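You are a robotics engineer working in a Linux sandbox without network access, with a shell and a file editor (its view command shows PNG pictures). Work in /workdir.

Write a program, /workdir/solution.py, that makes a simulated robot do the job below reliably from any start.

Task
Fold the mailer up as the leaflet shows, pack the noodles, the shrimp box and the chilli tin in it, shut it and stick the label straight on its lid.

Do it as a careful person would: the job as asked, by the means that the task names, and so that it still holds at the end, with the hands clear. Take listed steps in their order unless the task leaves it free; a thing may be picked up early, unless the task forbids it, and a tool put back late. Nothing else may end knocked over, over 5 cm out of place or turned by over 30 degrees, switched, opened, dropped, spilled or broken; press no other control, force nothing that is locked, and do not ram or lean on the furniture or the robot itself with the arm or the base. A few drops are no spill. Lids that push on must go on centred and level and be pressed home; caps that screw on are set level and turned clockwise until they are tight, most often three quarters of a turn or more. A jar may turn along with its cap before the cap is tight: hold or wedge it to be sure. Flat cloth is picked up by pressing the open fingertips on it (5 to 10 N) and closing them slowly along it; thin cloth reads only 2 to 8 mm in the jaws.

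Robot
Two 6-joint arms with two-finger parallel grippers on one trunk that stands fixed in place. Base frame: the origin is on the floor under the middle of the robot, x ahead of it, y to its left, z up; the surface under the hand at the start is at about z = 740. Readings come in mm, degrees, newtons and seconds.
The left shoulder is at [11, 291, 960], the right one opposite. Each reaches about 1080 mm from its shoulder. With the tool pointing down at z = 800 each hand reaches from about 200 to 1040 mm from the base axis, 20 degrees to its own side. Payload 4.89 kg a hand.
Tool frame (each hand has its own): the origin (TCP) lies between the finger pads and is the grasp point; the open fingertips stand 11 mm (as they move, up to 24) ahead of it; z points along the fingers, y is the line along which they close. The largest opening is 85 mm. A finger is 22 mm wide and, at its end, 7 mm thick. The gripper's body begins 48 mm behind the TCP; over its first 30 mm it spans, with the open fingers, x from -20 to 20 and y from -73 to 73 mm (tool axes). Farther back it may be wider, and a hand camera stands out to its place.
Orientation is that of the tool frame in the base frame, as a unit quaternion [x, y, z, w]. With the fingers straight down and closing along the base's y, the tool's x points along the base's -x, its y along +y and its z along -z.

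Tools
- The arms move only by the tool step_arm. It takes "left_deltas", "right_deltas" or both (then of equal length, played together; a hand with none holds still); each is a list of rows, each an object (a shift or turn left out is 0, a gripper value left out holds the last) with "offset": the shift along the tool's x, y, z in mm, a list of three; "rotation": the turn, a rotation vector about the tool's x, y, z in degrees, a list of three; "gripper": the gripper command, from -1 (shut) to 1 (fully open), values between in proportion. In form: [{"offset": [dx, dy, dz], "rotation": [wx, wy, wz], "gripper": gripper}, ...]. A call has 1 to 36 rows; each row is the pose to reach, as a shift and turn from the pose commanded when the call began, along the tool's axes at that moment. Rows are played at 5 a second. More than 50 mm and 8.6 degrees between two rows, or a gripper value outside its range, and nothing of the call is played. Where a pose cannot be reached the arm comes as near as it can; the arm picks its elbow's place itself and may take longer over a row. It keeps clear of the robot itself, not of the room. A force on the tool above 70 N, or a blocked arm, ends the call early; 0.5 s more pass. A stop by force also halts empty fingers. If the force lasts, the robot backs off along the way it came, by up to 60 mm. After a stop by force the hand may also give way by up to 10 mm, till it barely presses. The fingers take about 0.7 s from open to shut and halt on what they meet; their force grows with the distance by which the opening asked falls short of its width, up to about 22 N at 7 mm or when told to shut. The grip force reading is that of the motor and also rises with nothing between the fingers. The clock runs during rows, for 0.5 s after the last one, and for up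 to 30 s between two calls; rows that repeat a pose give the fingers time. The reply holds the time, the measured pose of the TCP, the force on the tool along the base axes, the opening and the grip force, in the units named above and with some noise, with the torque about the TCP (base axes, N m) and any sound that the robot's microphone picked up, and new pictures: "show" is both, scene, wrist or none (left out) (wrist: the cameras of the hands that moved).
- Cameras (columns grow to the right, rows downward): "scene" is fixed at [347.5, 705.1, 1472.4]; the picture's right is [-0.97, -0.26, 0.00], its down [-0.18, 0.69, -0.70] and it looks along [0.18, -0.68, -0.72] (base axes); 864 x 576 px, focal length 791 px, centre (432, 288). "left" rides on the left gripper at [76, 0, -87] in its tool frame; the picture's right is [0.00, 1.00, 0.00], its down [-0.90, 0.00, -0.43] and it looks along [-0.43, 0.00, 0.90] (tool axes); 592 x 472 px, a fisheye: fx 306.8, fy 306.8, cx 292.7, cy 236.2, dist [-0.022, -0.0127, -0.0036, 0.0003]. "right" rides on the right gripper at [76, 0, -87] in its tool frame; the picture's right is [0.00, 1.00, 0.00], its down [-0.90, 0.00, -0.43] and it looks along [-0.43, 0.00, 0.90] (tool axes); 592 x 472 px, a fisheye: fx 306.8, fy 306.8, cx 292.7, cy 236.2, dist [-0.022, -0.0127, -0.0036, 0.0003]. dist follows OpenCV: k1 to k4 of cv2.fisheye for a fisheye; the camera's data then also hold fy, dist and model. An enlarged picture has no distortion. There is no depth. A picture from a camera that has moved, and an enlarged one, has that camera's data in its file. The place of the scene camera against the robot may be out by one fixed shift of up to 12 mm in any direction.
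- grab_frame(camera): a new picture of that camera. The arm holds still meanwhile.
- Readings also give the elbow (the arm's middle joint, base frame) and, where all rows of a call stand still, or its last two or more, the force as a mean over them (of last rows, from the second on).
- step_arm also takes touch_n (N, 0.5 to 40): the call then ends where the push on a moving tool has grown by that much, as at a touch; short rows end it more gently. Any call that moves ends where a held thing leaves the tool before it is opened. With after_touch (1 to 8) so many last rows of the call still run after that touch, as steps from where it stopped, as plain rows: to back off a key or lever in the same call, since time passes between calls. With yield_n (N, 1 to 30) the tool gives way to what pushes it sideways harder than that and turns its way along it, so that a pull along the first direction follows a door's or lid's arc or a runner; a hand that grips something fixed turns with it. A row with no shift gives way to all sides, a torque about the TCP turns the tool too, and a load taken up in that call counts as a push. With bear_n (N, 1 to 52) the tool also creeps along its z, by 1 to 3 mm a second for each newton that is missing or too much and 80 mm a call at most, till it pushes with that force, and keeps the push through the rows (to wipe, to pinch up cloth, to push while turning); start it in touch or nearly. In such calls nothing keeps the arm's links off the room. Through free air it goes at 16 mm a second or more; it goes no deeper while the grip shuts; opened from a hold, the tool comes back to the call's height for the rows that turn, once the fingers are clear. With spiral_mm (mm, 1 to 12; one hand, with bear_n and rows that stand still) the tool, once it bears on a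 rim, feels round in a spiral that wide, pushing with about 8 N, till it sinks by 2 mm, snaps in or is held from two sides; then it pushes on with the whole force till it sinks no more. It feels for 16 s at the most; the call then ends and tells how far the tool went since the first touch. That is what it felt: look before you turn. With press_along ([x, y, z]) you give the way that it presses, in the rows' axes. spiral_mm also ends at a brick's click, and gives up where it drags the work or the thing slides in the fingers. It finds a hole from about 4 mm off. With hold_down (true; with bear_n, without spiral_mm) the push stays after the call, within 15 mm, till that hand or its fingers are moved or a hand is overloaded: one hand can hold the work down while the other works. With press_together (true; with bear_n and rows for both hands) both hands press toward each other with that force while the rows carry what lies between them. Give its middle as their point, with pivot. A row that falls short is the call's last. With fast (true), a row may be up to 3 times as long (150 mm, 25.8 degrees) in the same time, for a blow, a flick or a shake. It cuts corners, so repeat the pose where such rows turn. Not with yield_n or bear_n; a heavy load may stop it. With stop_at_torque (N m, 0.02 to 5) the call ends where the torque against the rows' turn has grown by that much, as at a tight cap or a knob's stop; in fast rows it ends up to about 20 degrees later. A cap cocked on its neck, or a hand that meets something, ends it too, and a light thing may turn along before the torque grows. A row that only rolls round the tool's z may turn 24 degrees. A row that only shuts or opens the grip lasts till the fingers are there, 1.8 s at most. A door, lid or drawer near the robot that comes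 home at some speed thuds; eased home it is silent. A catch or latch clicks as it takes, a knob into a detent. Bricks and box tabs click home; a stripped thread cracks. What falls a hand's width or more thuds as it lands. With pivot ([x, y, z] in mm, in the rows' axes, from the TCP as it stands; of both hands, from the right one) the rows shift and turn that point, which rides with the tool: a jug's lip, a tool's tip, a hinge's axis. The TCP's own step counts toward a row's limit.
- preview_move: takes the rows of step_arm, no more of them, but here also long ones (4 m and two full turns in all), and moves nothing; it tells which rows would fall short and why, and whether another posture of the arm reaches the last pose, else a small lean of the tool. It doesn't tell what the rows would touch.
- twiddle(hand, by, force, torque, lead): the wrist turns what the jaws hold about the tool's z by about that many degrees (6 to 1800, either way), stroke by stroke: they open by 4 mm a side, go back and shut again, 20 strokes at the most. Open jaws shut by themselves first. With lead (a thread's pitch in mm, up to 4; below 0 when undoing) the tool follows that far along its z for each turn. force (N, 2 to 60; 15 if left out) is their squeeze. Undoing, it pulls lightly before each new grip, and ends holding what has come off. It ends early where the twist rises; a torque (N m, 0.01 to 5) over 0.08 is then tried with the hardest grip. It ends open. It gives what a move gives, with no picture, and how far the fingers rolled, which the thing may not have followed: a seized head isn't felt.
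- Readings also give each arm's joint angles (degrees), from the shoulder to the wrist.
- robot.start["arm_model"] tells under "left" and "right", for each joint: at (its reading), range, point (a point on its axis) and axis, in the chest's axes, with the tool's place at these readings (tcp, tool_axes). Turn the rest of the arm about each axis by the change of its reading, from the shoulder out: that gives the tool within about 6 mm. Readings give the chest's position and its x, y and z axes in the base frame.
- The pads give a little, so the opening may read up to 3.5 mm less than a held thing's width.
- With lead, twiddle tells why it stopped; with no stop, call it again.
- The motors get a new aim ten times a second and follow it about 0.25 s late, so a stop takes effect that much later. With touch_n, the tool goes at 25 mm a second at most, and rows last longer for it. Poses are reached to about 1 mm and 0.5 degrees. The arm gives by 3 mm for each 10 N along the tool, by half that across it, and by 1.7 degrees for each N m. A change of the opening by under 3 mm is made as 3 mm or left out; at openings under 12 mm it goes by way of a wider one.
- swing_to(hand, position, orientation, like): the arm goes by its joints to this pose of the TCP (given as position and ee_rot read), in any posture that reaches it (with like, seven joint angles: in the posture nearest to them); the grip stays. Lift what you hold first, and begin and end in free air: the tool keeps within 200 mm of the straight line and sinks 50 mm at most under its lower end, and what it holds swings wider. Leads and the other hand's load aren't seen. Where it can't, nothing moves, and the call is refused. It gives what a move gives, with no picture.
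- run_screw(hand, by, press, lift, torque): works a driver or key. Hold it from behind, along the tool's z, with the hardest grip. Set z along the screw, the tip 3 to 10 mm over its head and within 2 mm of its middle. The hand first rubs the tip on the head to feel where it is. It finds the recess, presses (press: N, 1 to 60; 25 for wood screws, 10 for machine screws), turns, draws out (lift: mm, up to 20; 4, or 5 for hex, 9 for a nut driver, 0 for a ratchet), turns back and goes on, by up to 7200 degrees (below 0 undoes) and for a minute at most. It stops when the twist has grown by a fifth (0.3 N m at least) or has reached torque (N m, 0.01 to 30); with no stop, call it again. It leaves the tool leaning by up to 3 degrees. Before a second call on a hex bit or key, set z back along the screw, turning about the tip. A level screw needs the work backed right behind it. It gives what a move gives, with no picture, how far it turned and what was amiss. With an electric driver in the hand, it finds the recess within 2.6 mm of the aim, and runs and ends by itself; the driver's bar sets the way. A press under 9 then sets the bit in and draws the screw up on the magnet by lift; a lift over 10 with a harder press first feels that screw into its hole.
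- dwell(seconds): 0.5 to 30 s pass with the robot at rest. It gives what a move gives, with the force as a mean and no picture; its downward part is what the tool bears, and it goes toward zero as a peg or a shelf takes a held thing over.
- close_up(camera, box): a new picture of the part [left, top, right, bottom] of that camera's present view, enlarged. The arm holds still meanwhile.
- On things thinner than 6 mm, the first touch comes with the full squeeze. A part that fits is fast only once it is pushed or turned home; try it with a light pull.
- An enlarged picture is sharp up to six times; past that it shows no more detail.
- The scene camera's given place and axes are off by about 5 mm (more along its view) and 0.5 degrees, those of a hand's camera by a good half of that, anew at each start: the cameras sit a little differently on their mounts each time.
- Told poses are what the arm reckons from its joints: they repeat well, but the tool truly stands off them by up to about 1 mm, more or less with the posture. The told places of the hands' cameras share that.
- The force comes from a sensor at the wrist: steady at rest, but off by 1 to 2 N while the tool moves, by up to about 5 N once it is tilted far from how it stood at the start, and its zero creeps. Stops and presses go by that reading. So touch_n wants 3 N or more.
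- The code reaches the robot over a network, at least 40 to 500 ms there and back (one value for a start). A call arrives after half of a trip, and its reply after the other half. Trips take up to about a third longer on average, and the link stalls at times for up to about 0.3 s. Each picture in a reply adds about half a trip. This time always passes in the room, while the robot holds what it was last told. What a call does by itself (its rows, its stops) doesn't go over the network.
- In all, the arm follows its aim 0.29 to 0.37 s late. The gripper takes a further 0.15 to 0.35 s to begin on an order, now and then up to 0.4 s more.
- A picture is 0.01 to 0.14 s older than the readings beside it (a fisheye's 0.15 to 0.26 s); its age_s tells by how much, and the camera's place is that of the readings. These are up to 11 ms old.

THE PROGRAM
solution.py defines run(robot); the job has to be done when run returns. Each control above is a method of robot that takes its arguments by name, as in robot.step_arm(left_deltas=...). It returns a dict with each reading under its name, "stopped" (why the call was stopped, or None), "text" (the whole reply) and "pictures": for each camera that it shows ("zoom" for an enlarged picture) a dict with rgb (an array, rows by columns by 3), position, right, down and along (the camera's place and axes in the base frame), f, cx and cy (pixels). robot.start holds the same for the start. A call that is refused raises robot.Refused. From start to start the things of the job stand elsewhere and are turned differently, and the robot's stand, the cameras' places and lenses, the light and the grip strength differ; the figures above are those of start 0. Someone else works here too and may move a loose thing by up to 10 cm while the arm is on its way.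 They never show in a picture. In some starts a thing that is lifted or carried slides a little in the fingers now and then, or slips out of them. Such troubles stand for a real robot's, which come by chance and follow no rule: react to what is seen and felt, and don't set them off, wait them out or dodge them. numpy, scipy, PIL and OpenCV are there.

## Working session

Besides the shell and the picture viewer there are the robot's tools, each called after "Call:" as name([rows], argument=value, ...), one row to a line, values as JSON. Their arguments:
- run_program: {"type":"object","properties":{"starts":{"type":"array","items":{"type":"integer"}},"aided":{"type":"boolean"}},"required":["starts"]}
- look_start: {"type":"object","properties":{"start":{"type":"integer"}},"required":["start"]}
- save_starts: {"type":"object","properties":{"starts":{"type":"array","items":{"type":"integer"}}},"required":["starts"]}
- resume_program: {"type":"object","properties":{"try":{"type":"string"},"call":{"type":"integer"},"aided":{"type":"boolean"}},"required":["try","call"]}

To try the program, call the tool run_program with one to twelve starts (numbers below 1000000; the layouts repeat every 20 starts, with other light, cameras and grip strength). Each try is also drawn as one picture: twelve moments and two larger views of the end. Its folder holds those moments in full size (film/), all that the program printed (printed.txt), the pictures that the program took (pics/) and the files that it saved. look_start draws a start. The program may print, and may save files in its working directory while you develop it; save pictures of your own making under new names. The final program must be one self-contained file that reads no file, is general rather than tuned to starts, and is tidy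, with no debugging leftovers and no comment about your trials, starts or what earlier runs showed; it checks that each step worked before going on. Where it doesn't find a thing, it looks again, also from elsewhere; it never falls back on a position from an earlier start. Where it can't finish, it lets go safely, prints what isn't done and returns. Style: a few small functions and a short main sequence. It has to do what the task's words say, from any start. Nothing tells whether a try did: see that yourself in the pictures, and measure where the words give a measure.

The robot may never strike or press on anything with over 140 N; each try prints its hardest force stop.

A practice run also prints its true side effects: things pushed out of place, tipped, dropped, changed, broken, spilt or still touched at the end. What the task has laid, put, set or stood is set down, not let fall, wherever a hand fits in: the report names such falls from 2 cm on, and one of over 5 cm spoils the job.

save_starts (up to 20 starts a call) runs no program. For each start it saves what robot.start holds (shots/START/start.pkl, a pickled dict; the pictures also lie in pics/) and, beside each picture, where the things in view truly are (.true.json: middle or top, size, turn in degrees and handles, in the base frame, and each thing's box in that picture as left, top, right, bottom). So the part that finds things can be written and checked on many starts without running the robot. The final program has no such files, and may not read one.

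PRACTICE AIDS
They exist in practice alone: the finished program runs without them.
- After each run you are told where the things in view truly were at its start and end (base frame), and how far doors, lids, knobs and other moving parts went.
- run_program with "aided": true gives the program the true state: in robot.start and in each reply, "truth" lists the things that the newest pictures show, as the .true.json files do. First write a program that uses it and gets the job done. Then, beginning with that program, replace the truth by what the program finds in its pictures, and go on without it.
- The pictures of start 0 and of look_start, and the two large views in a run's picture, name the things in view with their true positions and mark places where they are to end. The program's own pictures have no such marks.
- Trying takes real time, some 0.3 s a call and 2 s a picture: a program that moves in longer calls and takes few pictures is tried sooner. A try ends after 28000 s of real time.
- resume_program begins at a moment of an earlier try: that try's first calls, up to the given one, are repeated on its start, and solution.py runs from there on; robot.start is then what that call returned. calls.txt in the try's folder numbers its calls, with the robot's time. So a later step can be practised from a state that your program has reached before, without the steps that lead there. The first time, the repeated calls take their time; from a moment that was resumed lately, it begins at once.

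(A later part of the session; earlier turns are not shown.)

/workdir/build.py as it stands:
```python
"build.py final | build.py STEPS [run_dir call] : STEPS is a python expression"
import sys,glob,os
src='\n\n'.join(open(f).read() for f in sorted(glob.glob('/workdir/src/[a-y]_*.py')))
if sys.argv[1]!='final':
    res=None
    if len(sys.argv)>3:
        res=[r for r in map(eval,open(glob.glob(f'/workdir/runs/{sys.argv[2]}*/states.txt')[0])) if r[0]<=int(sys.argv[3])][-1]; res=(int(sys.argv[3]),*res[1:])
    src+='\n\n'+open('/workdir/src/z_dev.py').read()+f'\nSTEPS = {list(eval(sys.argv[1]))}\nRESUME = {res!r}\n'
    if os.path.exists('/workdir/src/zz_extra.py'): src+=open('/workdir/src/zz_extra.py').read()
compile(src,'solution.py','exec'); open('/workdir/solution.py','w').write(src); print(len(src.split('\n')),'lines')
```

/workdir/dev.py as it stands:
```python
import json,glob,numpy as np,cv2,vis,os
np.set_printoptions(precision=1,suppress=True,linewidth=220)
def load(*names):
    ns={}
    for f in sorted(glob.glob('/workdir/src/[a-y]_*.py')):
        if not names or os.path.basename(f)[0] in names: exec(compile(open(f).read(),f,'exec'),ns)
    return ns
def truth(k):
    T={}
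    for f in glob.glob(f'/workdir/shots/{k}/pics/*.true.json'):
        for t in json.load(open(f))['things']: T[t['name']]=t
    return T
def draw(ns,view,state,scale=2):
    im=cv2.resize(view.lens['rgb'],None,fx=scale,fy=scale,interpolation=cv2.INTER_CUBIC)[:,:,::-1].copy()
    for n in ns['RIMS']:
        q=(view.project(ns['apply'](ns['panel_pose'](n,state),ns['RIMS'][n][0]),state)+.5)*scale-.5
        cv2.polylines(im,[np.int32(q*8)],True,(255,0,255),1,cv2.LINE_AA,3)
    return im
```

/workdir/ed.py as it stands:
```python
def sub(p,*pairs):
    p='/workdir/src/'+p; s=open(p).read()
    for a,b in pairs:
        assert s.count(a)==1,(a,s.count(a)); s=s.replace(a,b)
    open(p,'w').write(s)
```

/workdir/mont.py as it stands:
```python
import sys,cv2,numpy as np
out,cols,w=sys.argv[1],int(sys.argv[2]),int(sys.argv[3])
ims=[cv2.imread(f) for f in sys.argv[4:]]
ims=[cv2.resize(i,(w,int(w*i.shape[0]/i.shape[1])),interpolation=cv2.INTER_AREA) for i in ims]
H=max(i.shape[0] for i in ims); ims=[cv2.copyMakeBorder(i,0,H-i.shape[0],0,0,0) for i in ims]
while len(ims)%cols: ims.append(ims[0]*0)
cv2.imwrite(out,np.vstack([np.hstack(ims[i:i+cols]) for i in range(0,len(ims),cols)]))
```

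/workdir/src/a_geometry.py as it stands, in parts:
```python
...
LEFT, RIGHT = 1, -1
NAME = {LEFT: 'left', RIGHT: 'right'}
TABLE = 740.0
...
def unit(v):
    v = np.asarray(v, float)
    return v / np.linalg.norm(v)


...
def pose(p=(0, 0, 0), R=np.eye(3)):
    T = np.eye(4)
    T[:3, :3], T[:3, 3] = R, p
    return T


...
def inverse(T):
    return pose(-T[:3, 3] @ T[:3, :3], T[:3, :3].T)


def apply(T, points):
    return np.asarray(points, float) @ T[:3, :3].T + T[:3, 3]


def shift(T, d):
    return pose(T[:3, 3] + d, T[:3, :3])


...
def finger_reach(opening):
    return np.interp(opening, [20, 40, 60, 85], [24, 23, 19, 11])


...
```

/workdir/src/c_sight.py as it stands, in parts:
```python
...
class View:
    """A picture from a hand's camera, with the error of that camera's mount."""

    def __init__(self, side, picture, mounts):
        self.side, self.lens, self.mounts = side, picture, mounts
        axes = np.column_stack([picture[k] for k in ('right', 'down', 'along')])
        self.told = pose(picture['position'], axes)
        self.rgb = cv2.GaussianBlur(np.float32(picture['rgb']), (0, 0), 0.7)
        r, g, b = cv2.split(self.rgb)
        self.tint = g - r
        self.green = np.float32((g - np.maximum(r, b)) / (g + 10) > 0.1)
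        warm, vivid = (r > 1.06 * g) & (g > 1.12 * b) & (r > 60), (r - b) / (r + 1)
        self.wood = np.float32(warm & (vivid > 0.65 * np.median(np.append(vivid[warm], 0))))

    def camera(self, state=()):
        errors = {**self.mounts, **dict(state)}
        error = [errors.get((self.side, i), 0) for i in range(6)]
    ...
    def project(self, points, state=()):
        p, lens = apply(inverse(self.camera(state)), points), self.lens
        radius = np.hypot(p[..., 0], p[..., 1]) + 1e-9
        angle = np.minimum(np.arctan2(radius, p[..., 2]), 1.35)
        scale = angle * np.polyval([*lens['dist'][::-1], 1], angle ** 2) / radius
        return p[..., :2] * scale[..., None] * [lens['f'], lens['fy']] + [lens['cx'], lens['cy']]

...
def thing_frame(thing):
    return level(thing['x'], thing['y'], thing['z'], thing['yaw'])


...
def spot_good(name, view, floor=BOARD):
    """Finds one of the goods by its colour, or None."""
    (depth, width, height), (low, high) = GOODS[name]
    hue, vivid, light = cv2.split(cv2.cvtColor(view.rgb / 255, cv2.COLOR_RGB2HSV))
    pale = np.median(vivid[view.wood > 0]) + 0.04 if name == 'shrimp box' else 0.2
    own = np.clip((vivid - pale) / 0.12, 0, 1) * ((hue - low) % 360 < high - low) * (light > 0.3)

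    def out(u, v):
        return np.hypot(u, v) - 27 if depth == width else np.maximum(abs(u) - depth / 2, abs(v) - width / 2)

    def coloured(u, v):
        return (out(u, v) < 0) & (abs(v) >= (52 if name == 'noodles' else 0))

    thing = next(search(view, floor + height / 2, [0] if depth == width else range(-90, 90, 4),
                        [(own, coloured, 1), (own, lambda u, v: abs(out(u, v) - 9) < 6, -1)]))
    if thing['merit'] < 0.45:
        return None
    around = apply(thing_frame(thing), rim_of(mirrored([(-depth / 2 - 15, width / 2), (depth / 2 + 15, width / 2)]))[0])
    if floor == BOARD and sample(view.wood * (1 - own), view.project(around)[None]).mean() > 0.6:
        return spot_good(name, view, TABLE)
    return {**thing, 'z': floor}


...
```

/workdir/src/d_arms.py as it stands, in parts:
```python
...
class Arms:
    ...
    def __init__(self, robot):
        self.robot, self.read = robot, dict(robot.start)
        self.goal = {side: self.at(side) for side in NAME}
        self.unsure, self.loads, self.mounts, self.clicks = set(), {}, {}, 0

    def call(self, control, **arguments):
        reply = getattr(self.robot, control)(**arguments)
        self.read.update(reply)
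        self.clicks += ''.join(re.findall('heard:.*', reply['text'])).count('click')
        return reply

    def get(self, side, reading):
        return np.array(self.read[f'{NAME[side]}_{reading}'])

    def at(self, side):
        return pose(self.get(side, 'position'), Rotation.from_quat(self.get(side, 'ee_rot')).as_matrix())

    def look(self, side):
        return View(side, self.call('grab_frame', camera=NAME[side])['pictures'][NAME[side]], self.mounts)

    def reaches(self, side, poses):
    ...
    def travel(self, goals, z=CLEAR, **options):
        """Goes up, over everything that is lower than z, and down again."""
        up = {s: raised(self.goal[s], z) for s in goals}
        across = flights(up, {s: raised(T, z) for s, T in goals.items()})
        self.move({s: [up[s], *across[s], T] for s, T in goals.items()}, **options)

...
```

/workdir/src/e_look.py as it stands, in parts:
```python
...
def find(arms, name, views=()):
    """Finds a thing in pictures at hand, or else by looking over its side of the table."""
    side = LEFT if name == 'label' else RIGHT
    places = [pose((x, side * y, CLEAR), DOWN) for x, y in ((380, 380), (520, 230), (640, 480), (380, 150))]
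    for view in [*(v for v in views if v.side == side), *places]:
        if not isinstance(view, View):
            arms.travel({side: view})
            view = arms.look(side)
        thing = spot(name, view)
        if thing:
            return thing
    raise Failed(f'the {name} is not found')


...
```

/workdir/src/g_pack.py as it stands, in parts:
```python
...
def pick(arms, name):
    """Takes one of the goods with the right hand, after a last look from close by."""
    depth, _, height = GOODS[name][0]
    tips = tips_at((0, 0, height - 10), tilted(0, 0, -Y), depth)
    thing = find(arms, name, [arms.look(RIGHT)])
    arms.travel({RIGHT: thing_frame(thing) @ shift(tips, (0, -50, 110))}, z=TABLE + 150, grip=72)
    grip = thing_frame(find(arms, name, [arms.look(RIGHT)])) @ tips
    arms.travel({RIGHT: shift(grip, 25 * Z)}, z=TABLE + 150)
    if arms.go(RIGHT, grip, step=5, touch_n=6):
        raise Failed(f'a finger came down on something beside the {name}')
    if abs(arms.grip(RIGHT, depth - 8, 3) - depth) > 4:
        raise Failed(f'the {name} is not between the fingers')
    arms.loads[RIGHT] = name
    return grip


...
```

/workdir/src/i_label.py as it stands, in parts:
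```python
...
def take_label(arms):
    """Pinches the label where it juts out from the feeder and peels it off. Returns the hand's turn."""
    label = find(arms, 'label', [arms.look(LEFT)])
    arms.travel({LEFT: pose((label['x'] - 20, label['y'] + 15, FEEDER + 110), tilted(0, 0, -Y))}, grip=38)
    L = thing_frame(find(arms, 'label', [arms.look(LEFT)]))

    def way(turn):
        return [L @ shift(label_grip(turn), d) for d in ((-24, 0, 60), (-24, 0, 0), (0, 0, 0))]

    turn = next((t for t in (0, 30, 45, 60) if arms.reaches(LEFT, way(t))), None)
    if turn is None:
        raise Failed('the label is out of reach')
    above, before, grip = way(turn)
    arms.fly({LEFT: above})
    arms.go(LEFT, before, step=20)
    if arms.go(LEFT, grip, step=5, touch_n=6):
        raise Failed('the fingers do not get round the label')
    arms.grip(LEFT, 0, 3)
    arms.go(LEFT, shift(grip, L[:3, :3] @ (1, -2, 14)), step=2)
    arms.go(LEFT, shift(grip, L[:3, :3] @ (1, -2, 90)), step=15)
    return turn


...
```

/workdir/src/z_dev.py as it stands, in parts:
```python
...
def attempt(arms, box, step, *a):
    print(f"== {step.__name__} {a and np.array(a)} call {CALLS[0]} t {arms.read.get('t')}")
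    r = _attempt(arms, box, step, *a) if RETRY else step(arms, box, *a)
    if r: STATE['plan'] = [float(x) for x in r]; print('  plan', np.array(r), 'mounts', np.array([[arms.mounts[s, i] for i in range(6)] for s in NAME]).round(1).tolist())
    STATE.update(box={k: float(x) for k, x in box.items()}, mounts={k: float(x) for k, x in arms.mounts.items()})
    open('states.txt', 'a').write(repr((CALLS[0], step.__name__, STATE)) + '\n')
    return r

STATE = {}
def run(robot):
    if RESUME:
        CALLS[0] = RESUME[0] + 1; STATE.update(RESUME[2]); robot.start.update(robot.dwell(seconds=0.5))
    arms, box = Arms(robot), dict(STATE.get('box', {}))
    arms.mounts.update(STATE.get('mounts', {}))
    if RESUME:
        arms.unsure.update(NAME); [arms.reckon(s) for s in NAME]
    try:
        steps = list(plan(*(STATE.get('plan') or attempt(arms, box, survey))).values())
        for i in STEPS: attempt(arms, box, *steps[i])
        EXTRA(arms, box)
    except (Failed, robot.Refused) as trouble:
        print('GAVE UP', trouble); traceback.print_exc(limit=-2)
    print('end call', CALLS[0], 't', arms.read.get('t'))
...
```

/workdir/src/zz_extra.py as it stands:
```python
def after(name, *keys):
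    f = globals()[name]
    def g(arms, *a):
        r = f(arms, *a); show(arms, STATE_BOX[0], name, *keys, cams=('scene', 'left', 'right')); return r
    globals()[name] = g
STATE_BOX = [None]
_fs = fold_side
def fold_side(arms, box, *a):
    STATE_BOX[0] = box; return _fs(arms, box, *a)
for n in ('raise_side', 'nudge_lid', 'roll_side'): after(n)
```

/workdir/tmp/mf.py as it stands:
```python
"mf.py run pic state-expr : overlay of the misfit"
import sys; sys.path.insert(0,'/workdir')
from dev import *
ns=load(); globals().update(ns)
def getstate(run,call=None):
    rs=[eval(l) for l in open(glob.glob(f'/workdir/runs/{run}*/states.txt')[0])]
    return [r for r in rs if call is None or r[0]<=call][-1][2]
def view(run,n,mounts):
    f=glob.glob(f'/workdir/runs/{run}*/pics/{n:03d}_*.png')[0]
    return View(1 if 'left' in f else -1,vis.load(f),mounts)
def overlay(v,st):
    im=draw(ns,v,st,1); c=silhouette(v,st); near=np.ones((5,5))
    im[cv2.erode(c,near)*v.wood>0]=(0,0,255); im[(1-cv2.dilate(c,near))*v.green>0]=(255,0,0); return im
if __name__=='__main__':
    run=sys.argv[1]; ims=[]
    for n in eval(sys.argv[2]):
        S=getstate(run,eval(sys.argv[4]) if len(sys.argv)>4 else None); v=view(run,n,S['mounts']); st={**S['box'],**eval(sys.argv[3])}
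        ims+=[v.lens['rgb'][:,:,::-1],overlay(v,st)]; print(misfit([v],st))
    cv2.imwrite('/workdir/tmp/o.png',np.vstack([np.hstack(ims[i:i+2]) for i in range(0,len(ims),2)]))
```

Call:
resume_program(try="056_start3", call=72, aided=true)

```text
start 3: the program ran to its end; ended at 380 s after 112 calls; force stops 0; side effects: none; picture: runs/057_start3/film.png
truly, at the start (base frame, mm): mailer middle [552.0, -32.0, 741.0], turned -62.0 degrees; noodles middle [677.0, -379.0, 758.0], turned -87.0 degrees; mailer inside top [556.0, -30.0, 743.0], turned -62.0 degrees; shrimp box middle [588.0, -375.0, 758.0], turned -92.0 degrees; chilli tin middle [501.0, -381.0, 758.0], turned -89.0 degrees; label middle [631.0, 338.0, 815.0], turned -124.0 degrees; goods board middle [589.0, -380.0, 745.0], turned -89.0 degrees; mailer left lid wing middle [669.0, 162.0, 741.0], turned to 0.0 degrees (shut 90.0, open 0.0); mailer left back ear middle [579.0, 122.0, 741.0], turned to 0.0 degrees (shut 90.0, open 0.0); mailer lid middle [723.0, 61.0, 741.0], turned to -0.0 degrees (shut 90.0, open 0.0); mailer back wall middle [638.0, 15.0, 741.0], turned to -0.0 degrees (shut 90.0, open 0.0); label feeder middle [662.0, 317.0, 777.0], turned -124.0 degrees; mailer right inner wall middle [654.0, -220.0, 741.0], turned to 0.0 degrees (shut 90.0, open 0.0); mailer left outer wall middle [488.0, 87.0, 741.0], turned to 0.0 degrees (shut 90.0, open 0.0); mailer left wall top middle [469.0, 122.0, 741.0], turned to 0.0 degrees (shut 90.0, open 0.0); mailer tuck flap middle [805.0, 105.0, 741.0], turned to -0.0 degrees (shut 90.0, open 0.0)
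truly, at the end (base frame, mm): mailer middle [520.0, -29.0, 741.0], turned -90.0 degrees; noodles middle [677.0, -379.0, 758.0], turned -87.0 degrees; mailer inside top [524.0, -29.0, 743.0], turned -90.0 degrees; shrimp box middle [588.0, -375.0, 758.0], turned -92.0 degrees; chilli tin middle [501.0, -381.0, 758.0], turned -89.0 degrees; label middle [631.0, 338.0, 815.0], turned -124.0 degrees; mailer tuck flap middle [582.0, -29.0, 967.0], turned to 0.4 degrees (shut 90.0, open 0.0); mailer right lid wing middle [581.0, -144.0, 875.0], turned to 1.4 degrees (shut 90.0, open 0.0); mailer left lid wing middle [582.0, 85.0, 875.0], turned to 0.1 degrees (shut 90.0, open 0.0); mailer lid middle [582.0, -29.0, 874.0], turned to 0.2 degrees (shut 90.0, open 0.0); mailer right wall top middle [519.0, -124.0, 814.0], turned to 93.1 degrees (shut 90.0, open 0.0); mailer left wall top middle [520.0, 66.0, 814.0], turned to 93.3 degrees (shut 90.0, open 0.0); mailer right outer wall middle [519.0, -128.0, 778.0], turned to 89.6 degrees (shut 90.0, open 0.0); mailer left outer wall middle [520.0, 69.0, 778.0], turned to 89.6 degrees (shut 90.0, open 0.0); mailer right inner wall middle [519.0, -120.0, 778.0], turned to 86.3 degrees (shut 90.0, open 0.0); mailer left inner wall middle [520.0, 62.0, 778.0], turned to 86.1 degrees (shut 90.0, open 0.0)
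truly, parts that move: mailer left lid wing turns from 90 (shut) to 0 (open) degrees: 0 at the start, 0 to 0.2 on the way, 0.1 at the end; mailer left back ear turns from 90 (shut) to 0 (open) degrees: 0 at the start, -49.1 to 170 on the way, 89.6 at the end; mailer lid turns from 90 (shut) to 0 (open) degrees: -0 at the start, -4.8 to 1.4 on the way, 0.2 at the end; mailer back wall turns from 90 (shut) to 0 (open) degrees: -0 at the start, -0 to 154 on the way, 89.5 at the end; mailer right inner wall turns from 90 (shut) to 0 (open) degrees: 0 at the start, -0.5 to 100.6 on the way, 86.3 at the end; mailer left outer wall turns from 90 (shut) to 0 (open) degrees: 0 at the start, 0 to 90.3 on the way, 89.6 at the end; mailer left wall top turns from 90 (shut) to 0 (open) degrees: 0 at the start, 0 to 98.4 on the way, 93.3 at the end; mailer tuck flap turns from 90 (shut) to 0 (open) degrees: -0 at the start, -0 to 0.4 on the way, 0.4 at the end
== fold_side [ -1. 501.  -4.] call 73 t 172.8
  see 75 [494.8  -3.7   2. ] err [-0.2  0.3 -0. ] mf 0.001/1 0.4s
  see 80 [499.3  -4.   -0.3] err [-0.7 -0.  -0.3] mf 0.001/1 0.4s
   raise_side l [-62.8  44.5  47.9] [2.2 1.4 3.4] r [  -9.5 -129.1  126.4] [-1.1  0.   0.4] g=3,0 BW=76.7 FW=87.6 LFE=-26.5 RBE=85.4 RFE=87.8 RIW=6.5 ROW=73.7 RWT=7.1
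   nudge_lid l [-62.9  44.4  47.8] [ 0.5 -0.8  3. ] r [  -9.8 -129.8  126. ] [-0.4 -0.5 -0.2] g=3,0 BW=87.5 FW=87.7 LFE=-26.5 RBE=88.1 RFE=88.1 ROW=76.2 RWT=4.2
    stop 110 stopped in row 3 (right hand): the held thing left the tool; the commanded pose is now the measured 
     113 heard: click, click
   roll_side l [-58.4  40.6  48.5] [ 1.6 -0.1 -0.2] r [ 18.1 -97.   92.9] [0.  0.5 0. ] g=3,40 BW=88.0 FW=90.9 LFE=-26.5 RBE=89.5 RFE=89.6 RIW=86.2 ROW=89.6 RWT=93.2
  see 123 [500.8  -8.3  -0.7] err [-0.2 -0.3  0.3] mf 0.021/1 0.9s BW=88/? FW=91/?
== fold_side [  1.  501.  -92.9] call 123 t 266.1
  see 125 [500.5  -8.5  -0.7] err [-0.5 -0.5  0.3] mf 0.003/1 0.4s
  see 130 [499.  -93.2  -0.3] err [-1.  -0.2 -0.3] mf 0.004/1 0.4s
   raise_side l [-11.3 127.8 129.9] [ 0.7  1.2 -0.7] r [-61.  -45.2  47.6] [0.  1.1 3.5] g=0,3 BW=89.3 FW=88.8 LBE=89.3 LFE=88.8 LIW=6.6 LOW=74.0 LWT=7.2 RBE=89.5 RIW=86.2 ROW=89.6 RWT=93.2
     164 heard: click, click
   roll_side l [17.9 96.7 89.6] [ 0.   0.1 -3.1] r [-57.6 -45.1  46.2] [-0.5  1.6  3.7] g=40,3 FW=91.0 LBE=89.6 LFE=89.6 LIW=86.1 LOW=89.6 LWT=93.3 RBE=89.6 RIW=86.3 ROW=89.6 RWT=93.2
  see 174 [500.8 -91.9  -0.1] err [-0.2  1.1 -0.1] mf 0.023/1 0.9s BW=90/? FW=91/?
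== place_tray [521.  -28.4] call 174 t 362.5
  see 176 [500.7 -92.    0. ] err [-0.3  1.   0. ] mf 0.002/1 0.4s
  see 184 [519.1 -28.3  -0.5] err [-0.9  0.7 -0.5] mf 0.034/8 5.4s BW=90/? FW=91/?
end call 184 t 379.0
```

```bash
cd /workdir && ls runs/057_start3/pics | grep png | tail -3 && python tmp/mf.py 057_start3 "$(ls runs/057_start3/pics | grep png | tail -2 | python -c "import sys;print([int(l[:3]) for l in sys.stdin])")" 'dict()' && rm -f src/zz_extra.py && python build.py '[5,6,7]' 057_start3 184
```

```text
209_left.png
217_left.png
218_right.png
0.0015814444
0.063446835
1256 lines
```

View /workdir/tmp/o.png

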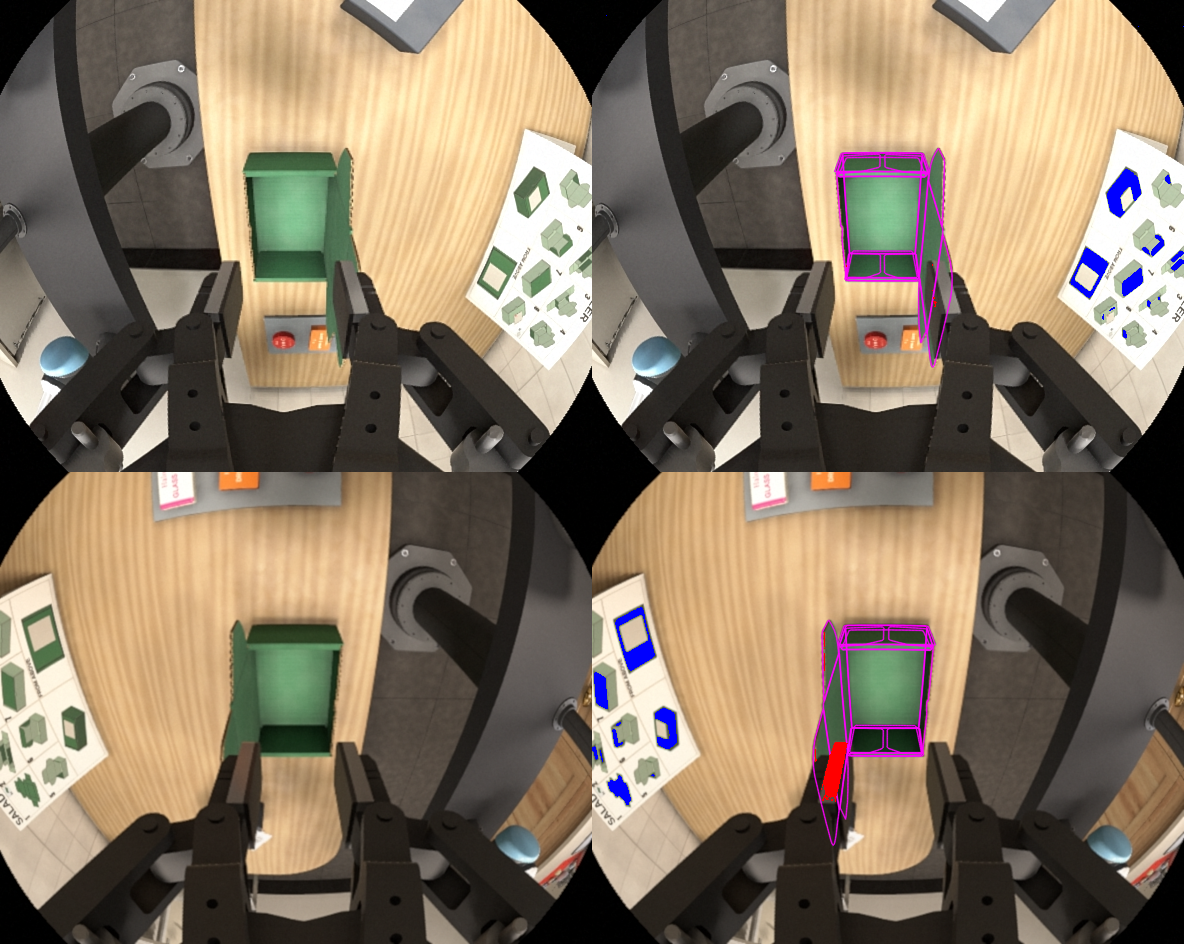

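Call:
resume_program(try="057_start3", call=184, aided=true)

```text
start 3: the program ran to its end; ended at 395 s after 8 calls; force stops 0; side effects: kit box left side is still touched; kit box left roll is still touched; picture: runs/058_start3/film.png
truly, at the start (base frame, mm): mailer middle [552.0, -32.0, 741.0], turned -62.0 degrees; noodles middle [677.0, -379.0, 758.0], turned -87.0 degrees; mailer inside top [556.0, -30.0, 743.0], turned -62.0 degrees; shrimp box middle [588.0, -375.0, 758.0], turned -92.0 degrees; chilli tin middle [501.0, -381.0, 758.0], turned -89.0 degrees; label middle [631.0, 338.0, 815.0], turned -124.0 degrees; goods board middle [589.0, -380.0, 745.0], turned -89.0 degrees; mailer left lid wing middle [669.0, 162.0, 741.0], turned to 0.0 degrees (shut 90.0, open 0.0); mailer left back ear middle [579.0, 122.0, 741.0], turned to 0.0 degrees (shut 90.0, open 0.0); mailer lid middle [723.0, 61.0, 741.0], turned to -0.0 degrees (shut 90.0, open 0.0); mailer back wall middle [638.0, 15.0, 741.0], turned to -0.0 degrees (shut 90.0, open 0.0); label feeder middle [662.0, 317.0, 777.0], turned -124.0 degrees; mailer right inner wall middle [654.0, -220.0, 741.0], turned to 0.0 degrees (shut 90.0, open 0.0); mailer left outer wall middle [488.0, 87.0, 741.0], turned to 0.0 degrees (shut 90.0, open 0.0); mailer left wall top middle [469.0, 122.0, 741.0], turned to 0.0 degrees (shut 90.0, open 0.0); mailer tuck flap middle [805.0, 105.0, 741.0], turned to -0.0 degrees (shut 90.0, open 0.0)
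truly, at the end (base frame, mm): mailer middle [520.0, -29.0, 742.0], turned -90.0 degrees; noodles middle [677.0, -379.0, 758.0], turned -87.0 degrees; mailer inside top [524.0, -29.0, 744.0], turned -90.0 degrees; shrimp box middle [588.0, -375.0, 758.0], turned -92.0 degrees; chilli tin middle [501.0, -381.0, 758.0], turned -89.0 degrees; label middle [631.0, 338.0, 815.0], turned -124.0 degrees; mailer left wall top middle [520.0, 67.0, 814.0], turned to 93.3 degrees (shut 90.0, open 0.0); mailer left outer wall middle [520.0, 70.0, 778.0], turned to 89.6 degrees (shut 90.0, open 0.0); mailer left inner wall middle [520.0, 63.0, 778.0], turned to 86.1 degrees (shut 90.0, open 0.0); mailer left front ear middle [486.0, 66.0, 776.0], turned to 89.6 degrees (shut 90.0, open 0.0); mailer left back ear middle [554.0, 66.0, 777.0], turned to 89.6 degrees (shut 90.0, open 0.0); mailer left lid wing middle [582.0, 86.0, 874.0], turned to 0.1 degrees (shut 90.0, open 0.0); mailer front wall middle [458.0, -29.0, 779.0], turned to 90.4 degrees (shut 90.0, open 0.0); mailer lid middle [582.0, -28.0, 875.0], turned to 0.2 degrees (shut 90.0, open 0.0); mailer back wall middle [581.0, -29.0, 779.0], turned to 89.5 degrees (shut 90.0, open 0.0); mailer tuck flap middle [582.0, -27.0, 968.0], turned to 0.4 degrees (shut 90.0, open 0.0)
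truly, parts that move: mailer left lid wing turns from 90 (shut) to 0 (open) degrees: 0 at the start, 0 to 0.2 on the way, 0.1 at the end; mailer left back ear turns from 90 (shut) to 0 (open) degrees: 0 at the start, -22 to 170 on the way, 89.6 at the end; mailer lid turns from 90 (shut) to 0 (open) degrees: -0 at the start, -0 to 0.7 on the way, 0.2 at the end; mailer back wall turns from 90 (shut) to 0 (open) degrees: -0 at the start, -0 to 89.5 on the way, 89.5 at the end; mailer right inner wall turns from 90 (shut) to 0 (open) degrees: 0 at the start, 0 to 100.6 on the way, 86.3 at the end; mailer left outer wall turns from 90 (shut) to 0 (open) degrees: 0 at the start, 0 to 90.3 on the way, 89.6 at the end; mailer left wall top turns from 90 (shut) to 0 (open) degrees: 0 at the start, 0 to 98.4 on the way, 93.3 at the end; mailer tuck flap turns from 90 (shut) to 0 (open) degrees: -0 at the start, -0 to 0.4 on the way, 0.4 at the end
== pack ['noodles' '3'] call 185 t 380.9
  see 188 [519.  -28.3  -0.5] err [-1.   0.7 -0.5] mf 0.059/8 3.0s
    misfit 192 [0.061000000685453415, 0.061000000685453415, 0.061000000685453415, 0.061000000685453415, 0.061000000685453415, 0.061000000685453415, 0.061000000685453415, 0.061000000685453415] {'x': 519, 'y': -28, 'yaw': 0, 'FW': 91, 'LFE': 88, 'RFE': 88, 'tip': 0, 'BW': 90, 'LBE': 88, 'RBE': 88, 'ROW': 90, 'RWT': 90, 'RIW': 90, 'LOW': 90, 'LWT': 90, 'LIW': 90}
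GAVE UP the mailer is not seen in the shape that it should have
Traceback (most recent call last):
  File "solution.py", line 606, in inspect
    box.update(fit_mailer(views, [box | expected, dict(box)], spread))
               ~~~~~~~~~~^^^^^^^^^^^^^^^^^^^^^^^^^^^^^^^^^^^^^^^^^^^^
  File "solution.py", line 332, in fit_mailer
    raise Failed('the mailer is not seen in the shape that it should have')
<run_path>.Failed: the mailer is not seen in the shape that it should have
end call 192 t 395.0
```

```bash
cd /workdir && cat > tmp/t21.py <<'EOF'
import sys; sys.path.insert(0,'/workdir')
from dev import *
ns=load(); globals().update(ns)
fs=['runs/057_start3/pics/218_right.png']+sorted(glob.glob('shots/*/pics/*right.png'))+sorted(glob.glob('shots/*/pics/*left.png'))+sorted(glob.glob('runs/056_start8/pics/*right.png'))[2:]
out=[]
for f in fs:
    v=View(1,vis.load(f),{}); r=v.rgb[...,0]; w=v.wood>0
    m=np.percentile(r[w],75); out.append((round(m),round(np.percentile(r[w],3)/m,2),round(float(np.mean(r[w]<0.5*m)),3)))
print(out)
v=View(1,vis.load(fs[0]),{}); print(v.rgb[295,243],v.rgb[280,246],v.rgb[315,240], v.rgb[200,150])
EOF
python tmp/t21.py | sed 's/np.float32//g'
```

```text
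[(224, (0.38), 0.058), (215, (0.49), 0.036), (202, (0.5), 0.031), (190, (0.46), 0.052), (183, (0.6), 0.01), (194, (0.53), 0.025), (210, (0.31), 0.173), (184, (0.61), 0.01), (202, (0.61), 0.011), (237, (0.5), 0.03), (200, (0.53), 0.021), (224, (0.53), 0.02), (237, (0.47), 0.048), (215, (0.58), 0.015), (211, (0.45), 0.058), (204, (0.51), 0.027), (210, (0.48), 0.034), (222, (0.44), 0.06), (215, (0.51), 0.022), (205, (0.47), 0.052), (230, (0.3), 0.08), (234, (0.46), 0.034), (208, (0.51), 0.029), (228, (0.51), 0.028), (225, (0.53), 0.028), (213, (0.34), 0.055), (232, (0.32), 0.046), (220, (0.56), 0.023), (187, (0.64), 0.008), (218, (0.48), 0.031), (200, (0.66), 0.01), (225, (0.61), 0.014), (220, (0.65), 0.015), (238, (0.61), 0.013), (233, (0.59), 0.017), (199, (0.51), 0.029), (211, (0.44), 0.039), (230, (0.39), 0.047), (250, (0.28), 0.075), (208, (0.58), 0.013), (226, (0.31), 0.089), (216, (0.43), 0.05), (225, (0.47), 0.035), (224, (0.34), 0.07), (216, (0.36), 0.065), (224, (0.43), 0.044), (207, (0.47), 0.039), (206, (0.44), 0.043), (217, (0.41), 0.049), (223, (0.43), 0.042), (217, (0.43), 0.045), (220, (0.43), 0.047)]
[103.6  77.3  61.5] [104.   78.   62.7] [94.6 75.3 62.5] [206.1 164.6 117.1]
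```

```bash
cd /workdir && python - <<'EOF'
from ed import sub
sub('c_sight.py',
("""    \"\"\"A picture from a hand's camera, with the error of that camera's mount.\"\"\"

    def __init__(self, side, picture, mounts):""","""    \"\"\"A picture from a hand's camera, with the error of its mount and the corners of the fingers in front of it.\"\"\"

    def __init__(self, side, picture, mounts, fingers=()):"""),
("""np.median(np.append(vivid[warm], 0))))
""","""np.median(np.append(vivid[warm], 0))))
        for finger, mask in product(fingers, (self.green, self.wood)):
            cv2.fillConvexPoly(mask, cv2.convexHull(np.int32(self.project(finger))), 0)
"""))
sub('d_arms.py',
("""        return View(side, self.call('grab_frame', camera=NAME[side])['pictures'][NAME[side]], self.mounts)
""","""        picture = self.call('grab_frame', camera=NAME[side])['pictures'][NAME[side]]
        opening = self.get(side, 'grip_width')
        finger = np.array([(x, opening / 2 + y, finger_reach(opening) + z) for x in (-13, 13)
                           for y, z in ((-2, 2), (11, 2), (-2, -60), (36, -60))])
        return View(side, picture, self.mounts, [apply(self.at(side), finger * (1, way, 1)) for way in (-1, 1)])
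"""))
EOF
cat > tmp/t22.py <<'EOF'
import sys; sys.path.insert(0,'/workdir'); sys.path.insert(0,'/workdir/tmp')
from mf import *
S=getstate('057_start3'); ims=[]
for n,s,g in ((217,1,36),(218,-1,30)):
    v=view('057_start3',n,S['mounts']); T=v.told@inverse(pose((76,0,-87),np.column_stack([[0,1,0],unit([-.9,0,-.43]),unit([-.43,0,.9])])))
    finger = np.array([(x, g / 2 + y, finger_reach(g) + z) for x in (-13, 13) for y, z in ((-2, 2), (11, 2), (-2, -60), (36, -60))])
    im=v.lens['rgb'][:,:,::-1].copy()
    for w in (-1,1): cv2.polylines(im,[cv2.convexHull(np.int32(v.project(apply(T,finger*(1,w,1)))))],True,(0,255,255))
    ims.append(im[200:])
cv2.imwrite('tmp/o.png',np.hstack(ims))
EOF
python tmp/t22.py;  python build.py '[5,6,7]' 057_start3 184
```

```text
1262 lines
```

View /workdir/tmp/o.png

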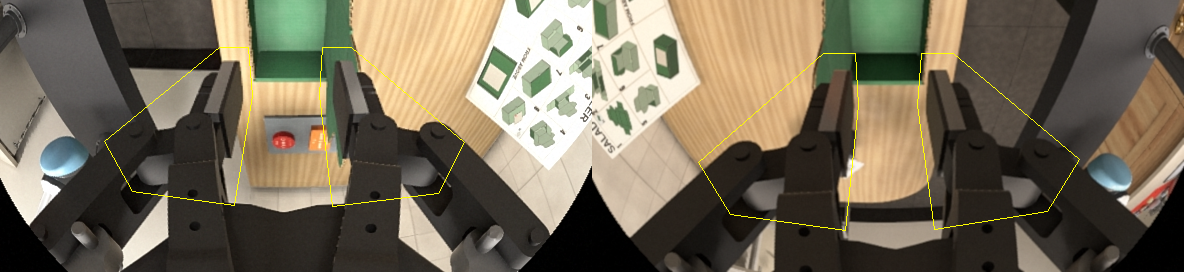

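Call:
resume_program(try="057_start3", call=184, aided=true)

```text
start 3: the program ran to its end; ended at 489 s after 50 calls; force stops 0; side effects: kit box left side is still touched; kit box left roll is still touched; picture: runs/059_start3/film.png
truly, at the start (base frame, mm): mailer middle [552.0, -32.0, 741.0], turned -62.0 degrees; noodles middle [677.0, -379.0, 758.0], turned -87.0 degrees; mailer inside top [556.0, -30.0, 743.0], turned -62.0 degrees; shrimp box middle [588.0, -375.0, 758.0], turned -92.0 degrees; chilli tin middle [501.0, -381.0, 758.0], turned -89.0 degrees; label middle [631.0, 338.0, 815.0], turned -124.0 degrees; goods board middle [589.0, -380.0, 745.0], turned -89.0 degrees; mailer left lid wing middle [669.0, 162.0, 741.0], turned to 0.0 degrees (shut 90.0, open 0.0); mailer left back ear middle [579.0, 122.0, 741.0], turned to 0.0 degrees (shut 90.0, open 0.0); mailer lid middle [723.0, 61.0, 741.0], turned to -0.0 degrees (shut 90.0, open 0.0); mailer back wall middle [638.0, 15.0, 741.0], turned to -0.0 degrees (shut 90.0, open 0.0); label feeder middle [662.0, 317.0, 777.0], turned -124.0 degrees; mailer right inner wall middle [654.0, -220.0, 741.0], turned to 0.0 degrees (shut 90.0, open 0.0); mailer left outer wall middle [488.0, 87.0, 741.0], turned to 0.0 degrees (shut 90.0, open 0.0); mailer left wall top middle [469.0, 122.0, 741.0], turned to 0.0 degrees (shut 90.0, open 0.0); mailer tuck flap middle [805.0, 105.0, 741.0], turned to -0.0 degrees (shut 90.0, open 0.0)
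truly, at the end (base frame, mm): mailer middle [521.0, -29.0, 742.0], turned -90.0 degrees; noodles middle [523.0, -28.0, 752.0], turned -91.0 degrees; mailer inside top [525.0, -29.0, 743.0], turned -90.0 degrees; shrimp box middle [522.0, -48.0, 768.0], turned -91.0 degrees; chilli tin middle [521.0, -30.0, 784.0], turned -90.0 degrees; label middle [631.0, 338.0, 815.0], turned -124.0 degrees; mailer left wall top middle [522.0, 66.0, 814.0], turned to 93.3 degrees (shut 90.0, open 0.0); mailer left outer wall middle [522.0, 69.0, 778.0], turned to 89.8 degrees (shut 90.0, open 0.0); mailer left front ear middle [488.0, 66.0, 777.0], turned to 89.6 degrees (shut 90.0, open 0.0); mailer left inner wall middle [522.0, 62.0, 778.0], turned to 86.1 degrees (shut 90.0, open 0.0); mailer left lid wing middle [586.0, 85.0, 875.0], turned to 0.1 degrees (shut 90.0, open 0.0); mailer right wall top middle [520.0, -124.0, 814.0], turned to 93.1 degrees (shut 90.0, open 0.0); mailer right lid wing middle [584.0, -144.0, 875.0], turned to 1.3 degrees (shut 90.0, open 0.0); mailer lid middle [586.0, -30.0, 874.0], turned to -1.5 degrees (shut 90.0, open 0.0); mailer right inner wall middle [520.0, -121.0, 778.0], turned to 86.3 degrees (shut 90.0, open 0.0); mailer front wall middle [459.0, -29.0, 778.0], turned to 89.4 degrees (shut 90.0, open 0.0)
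truly, parts that move: mailer left lid wing turns from 90 (shut) to 0 (open) degrees: 0 at the start, 0 to 0.1 on the way, 0.1 at the end; mailer left back ear turns from 90 (shut) to 0 (open) degrees: 0 at the start, 0 to 0 on the way, 0 at the end; mailer lid turns from 90 (shut) to 0 (open) degrees: -0 at the start, -2.7 to 0.2 on the way, -1.5 at the end; mailer back wall turns from 90 (shut) to 0 (open) degrees: -0 at the start, -0 to 89.6 on the way, 89.3 at the end; mailer right inner wall turns from 90 (shut) to 0 (open) degrees: 0 at the start, 0 to 86.3 on the way, 86.3 at the end; mailer left outer wall turns from 90 (shut) to 0 (open) degrees: 0 at the start, 0 to 89.9 on the way, 89.8 at the end; mailer left wall top turns from 90 (shut) to 0 (open) degrees: 0 at the start, 0 to 93.3 on the way, 93.3 at the end; mailer tuck flap turns from 90 (shut) to 0 (open) degrees: -0 at the start, -0 to 0.4 on the way, 0.4 at the end
== pack ['noodles' '3'] call 185 t 380.9
  see 188 [519.7 -28.8  -0.7] err [-0.3  0.2 -0.7] mf 0.000/1 0.4s
  see 192 [519.4 -28.3  -0.7] err [-0.6  0.7 -0.7] mf 0.001/1 0.4s
  spot 194 noodles None None
  spot 196 noodles [ 683.  -379.   750.     2.     0.7] [ 6.  0. -1.]
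  spot 198 noodles None None
  spot 200 noodles [ 680.  -379.   750.     2.     0.7] [ 3.  0. -1.]
== pack ['shrimp box' '20'] call 208 t 431.9
  spot 209 shrimp box None None
  spot 211 shrimp box [ 590.  -376.   750.    -6.     0.8] [ 2. -1. -4.]
  spot 213 shrimp box [ 590.  -355.   750.    -2.     0.5] [ 2. 20.  0.]
== pack ['chilli tin' '36'] call 221 t 460.6
  spot 222 chilli tin None None
  spot 224 chilli tin [ 503.  -382.   750.     0.     0.9] [ 2. -1. -1.]
  spot 226 chilli tin [ 500.  -379.   750.     0.     0.9] [-1.  2. -1.]
end call 234 t 488.7
```

```bash
cd /workdir && ls runs/059_start3/pics | grep png | tr '\n' ' '; python mont.py tmp/o.png 4 400 $(ls runs/059_start3/pics/*right.png | tail -14 | head -12)
```

```text
224_right.png 228_right.png 232_right.png 233_right.png 234_right.png 237_right.png 239_right.png 241_right.png 250_right.png 251_right.png 253_right.png 255_right.png 264_right.png 265_right.png 267_right.png 270_right.png 278_right.png 
```

View /workdir/tmp/o.png

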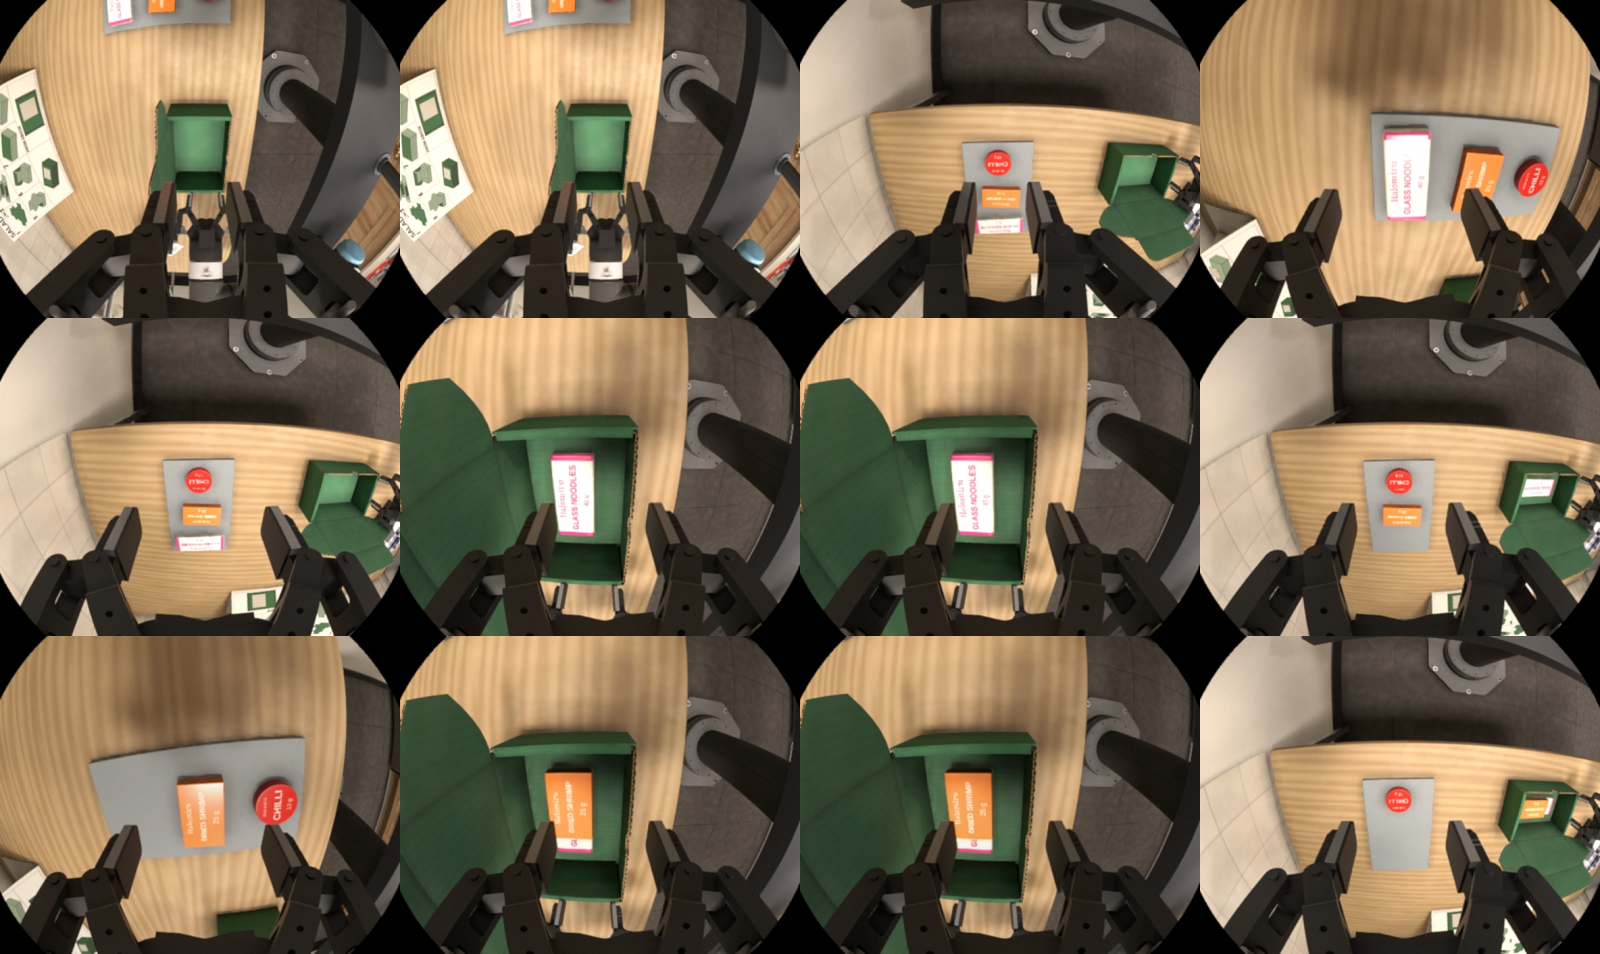

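```bash
cd /workdir && python - <<'EOF'
from ed import sub
sub('c_sight.py',("thing['merit'] < 0.45","thing['merit'] < 0.55"))
sub('e_look.py',("""        if thing:
            return thing
""","""        if thing:
            arms.seen[name] = thing
            return thing
"""))
sub('d_arms.py',("self.unsure, self.loads, self.mounts, self.clicks = set(), {}, {}, 0","self.unsure, self.loads, self.mounts, self.seen, self.clicks = set(), {}, {}, {}, 0"))
sub('g_pack.py',("""    thing = find(arms, name, [arms.look(RIGHT)])
    arms.travel({RIGHT: thing_frame(thing) @ shift(tips, (0, -50, 110))}, z=TABLE + 150, grip=72)
""","""    arms.travel({RIGHT: thing_frame(arms.seen[name]) @ shift(tips, (0, -110, 120))}, z=TABLE + 160, grip=72)
"""))
sub('i_label.py',("""    label = find(arms, 'label', [arms.look(LEFT)])
""","""    label = arms.seen['label']
"""))
sub('z_dev.py',("STATE.update(box=","STATE.update(seen={n: {k: float(x) for k, x in t.items()} for n, t in arms.seen.items()}, box="),
("    arms.mounts.update(STATE.get('mounts', {}))\n","    arms.mounts.update(STATE.get('mounts', {})); arms.seen.update(STATE.get('seen', {}))\n"))
import re
for r in ('057_start3',):
    L=[eval(l) for l in open(f'/workdir/runs/{r}/states.txt')]
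    for x in L: x[2]['seen']={'label':dict(x=631.4,y=340,z=815,yaw=-33.5),'noodles':dict(x=680,y=-382,z=750,yaw=2),'shrimp box':dict(x=590,y=-376,z=750,yaw=-2),'chilli tin':dict(x=500,y=-382,z=750,yaw=0)}
    open(f'/workdir/runs/{r}/states.txt','w').write(''.join(repr(x)+'\n' for x in L))
EOF
python build.py '[8,9,10,11,12]' 057_start3 184
```

```text
1262 lines
```

Call:
resume_program(try="057_start3", call=184, aided=true)

```text
start 3: the program ran to its end; ended at 458 s after 32 calls; force stops 0; side effects: kit box right side is still touched; kit box right roll is still touched; picture: runs/060_start3/film.png
truly, at the start (base frame, mm): mailer middle [552.0, -32.0, 741.0], turned -62.0 degrees; noodles middle [677.0, -379.0, 758.0], turned -87.0 degrees; mailer inside top [556.0, -30.0, 743.0], turned -62.0 degrees; shrimp box middle [588.0, -375.0, 758.0], turned -92.0 degrees; chilli tin middle [501.0, -381.0, 758.0], turned -89.0 degrees; label middle [631.0, 338.0, 815.0], turned -124.0 degrees; goods board middle [589.0, -380.0, 745.0], turned -89.0 degrees; mailer left lid wing middle [669.0, 162.0, 741.0], turned to 0.0 degrees (shut 90.0, open 0.0); mailer left back ear middle [579.0, 122.0, 741.0], turned to 0.0 degrees (shut 90.0, open 0.0); mailer lid middle [723.0, 61.0, 741.0], turned to -0.0 degrees (shut 90.0, open 0.0); mailer back wall middle [638.0, 15.0, 741.0], turned to -0.0 degrees (shut 90.0, open 0.0); label feeder middle [662.0, 317.0, 777.0], turned -124.0 degrees; mailer right inner wall middle [654.0, -220.0, 741.0], turned to 0.0 degrees (shut 90.0, open 0.0); mailer left outer wall middle [488.0, 87.0, 741.0], turned to 0.0 degrees (shut 90.0, open 0.0); mailer left wall top middle [469.0, 122.0, 741.0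], turned to 0.0 degrees (shut 90.0, open 0.0); mailer tuck flap middle [805.0, 105.0, 741.0], turned to -0.0 degrees (shut 90.0, open 0.0)
truly, at the end (base frame, mm): mailer middle [521.0, -29.0, 742.0], turned -90.0 degrees; noodles middle [677.0, -379.0, 758.0], turned -87.0 degrees; mailer inside top [525.0, -29.0, 743.0], turned -90.0 degrees; shrimp box middle [588.0, -375.0, 758.0], turned -92.0 degrees; chilli tin middle [501.0, -381.0, 758.0], turned -89.0 degrees; label middle [631.0, 338.0, 815.0], turned -124.0 degrees; mailer right wall top middle [521.0, -124.0, 814.0], turned to 93.1 degrees (shut 90.0, open 0.0); mailer right outer wall middle [521.0, -128.0, 778.0], turned to 89.6 degrees (shut 90.0, open 0.0); mailer right inner wall middle [521.0, -120.0, 778.0], turned to 86.3 degrees (shut 90.0, open 0.0); mailer right lid wing middle [556.0, -114.0, 875.0], turned to 93.7 degrees (shut 90.0, open 0.0); mailer front wall middle [460.0, -29.0, 778.0], turned to 90.4 degrees (shut 90.0, open 0.0); mailer lid middle [584.0, -29.0, 875.0], turned to -1.1 degrees (shut 90.0, open 0.0); mailer back wall middle [582.0, -29.0, 778.0], turned to 90.0 degrees (shut 90.0, open 0.0); mailer tuck flap middle [585.0, -29.0, 967.0], turned to 0.4 degrees (shut 90.0, open 0.0); mailer left wall top middle [521.0, 66.0, 814.0], turned to 93.3 degrees (shut 90.0, open 0.0); mailer left lid wing middle [557.0, 56.0, 875.0], turned to 94.1 degrees (shut 90.0, open 0.0)
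truly, parts that move: mailer left lid wing turns from 90 (shut) to 0 (open) degrees: 0 at the start, -0.6 to 172 on the way, 94.1 at the end; mailer left back ear turns from 90 (shut) to 0 (open) degrees: 0 at the start, 0 to 0 on the way, 0 at the end; mailer lid turns from 90 (shut) to 0 (open) degrees: -0 at the start, -2.7 to 0.2 on the way, -1.1 at the end; mailer back wall turns from 90 (shut) to 0 (open) degrees: -0 at the start, -0 to 90 on the way, 90 at the end; mailer right inner wall turns from 90 (shut) to 0 (open) degrees: 0 at the start, 0 to 86.3 on the way, 86.3 at the end; mailer left outer wall turns from 90 (shut) to 0 (open) degrees: 0 at the start, 0 to 90.3 on the way, 89.6 at the end; mailer left wall top turns from 90 (shut) to 0 (open) degrees: 0 at the start, 0 to 93.3 on the way, 93.3 at the end; mailer tuck flap turns from 90 (shut) to 0 (open) degrees: -0 at the start, -0 to 0.4 on the way, 0.4 at the end
== fold_wing [-1] call 185 t 380.9
  see 188 [519.7 -28.8  -0.7] err [-0.3  0.2 -0.7] mf 0.000/1 0.4s
  see 192 [519.5 -28.2  -0.8] err [-0.5  0.8 -0.8] mf 0.001/1 0.4s
  see 200 [520.3 -28.8  -0.4] err [ 0.3  0.2 -0.4] mf 0.007/1 0.6s RW=136/93.8
== fold_wing [1] call 200 t 414.1
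    stop 201 stopped in row 3 (left hand): the held thing left the tool; the commanded pose is now the measured o
  see 204 [520.4 -27.9  -0.4] err [ 0.4  1.1 -0.4] mf 0.039/8 3.7s
  see 208 [520.  -28.9  -0.5] err [-0.   0.1 -0.5] mf 0.039/8 3.6s
  see 216 [520.5 -27.7  -0.1] err [-0.5  1.3 -0.1] mf 0.039/8 4.4s LW=16/?
GAVE UP the left wing does not stay folded
Traceback (most recent call last):
  File "solution.py", line 1236, in attempt
    r = _attempt(arms, box, step, *a) if RETRY else step(arms, box, *a)
                                                    ~~~~^^^^^^^^^^^^^^^
  File "solution.py", line 980, in fold_wing
    raise Failed(f'the {name} does not stay folded')
<run_path>.Failed: the left wing does not stay folded
end call 216 t 457.2
```

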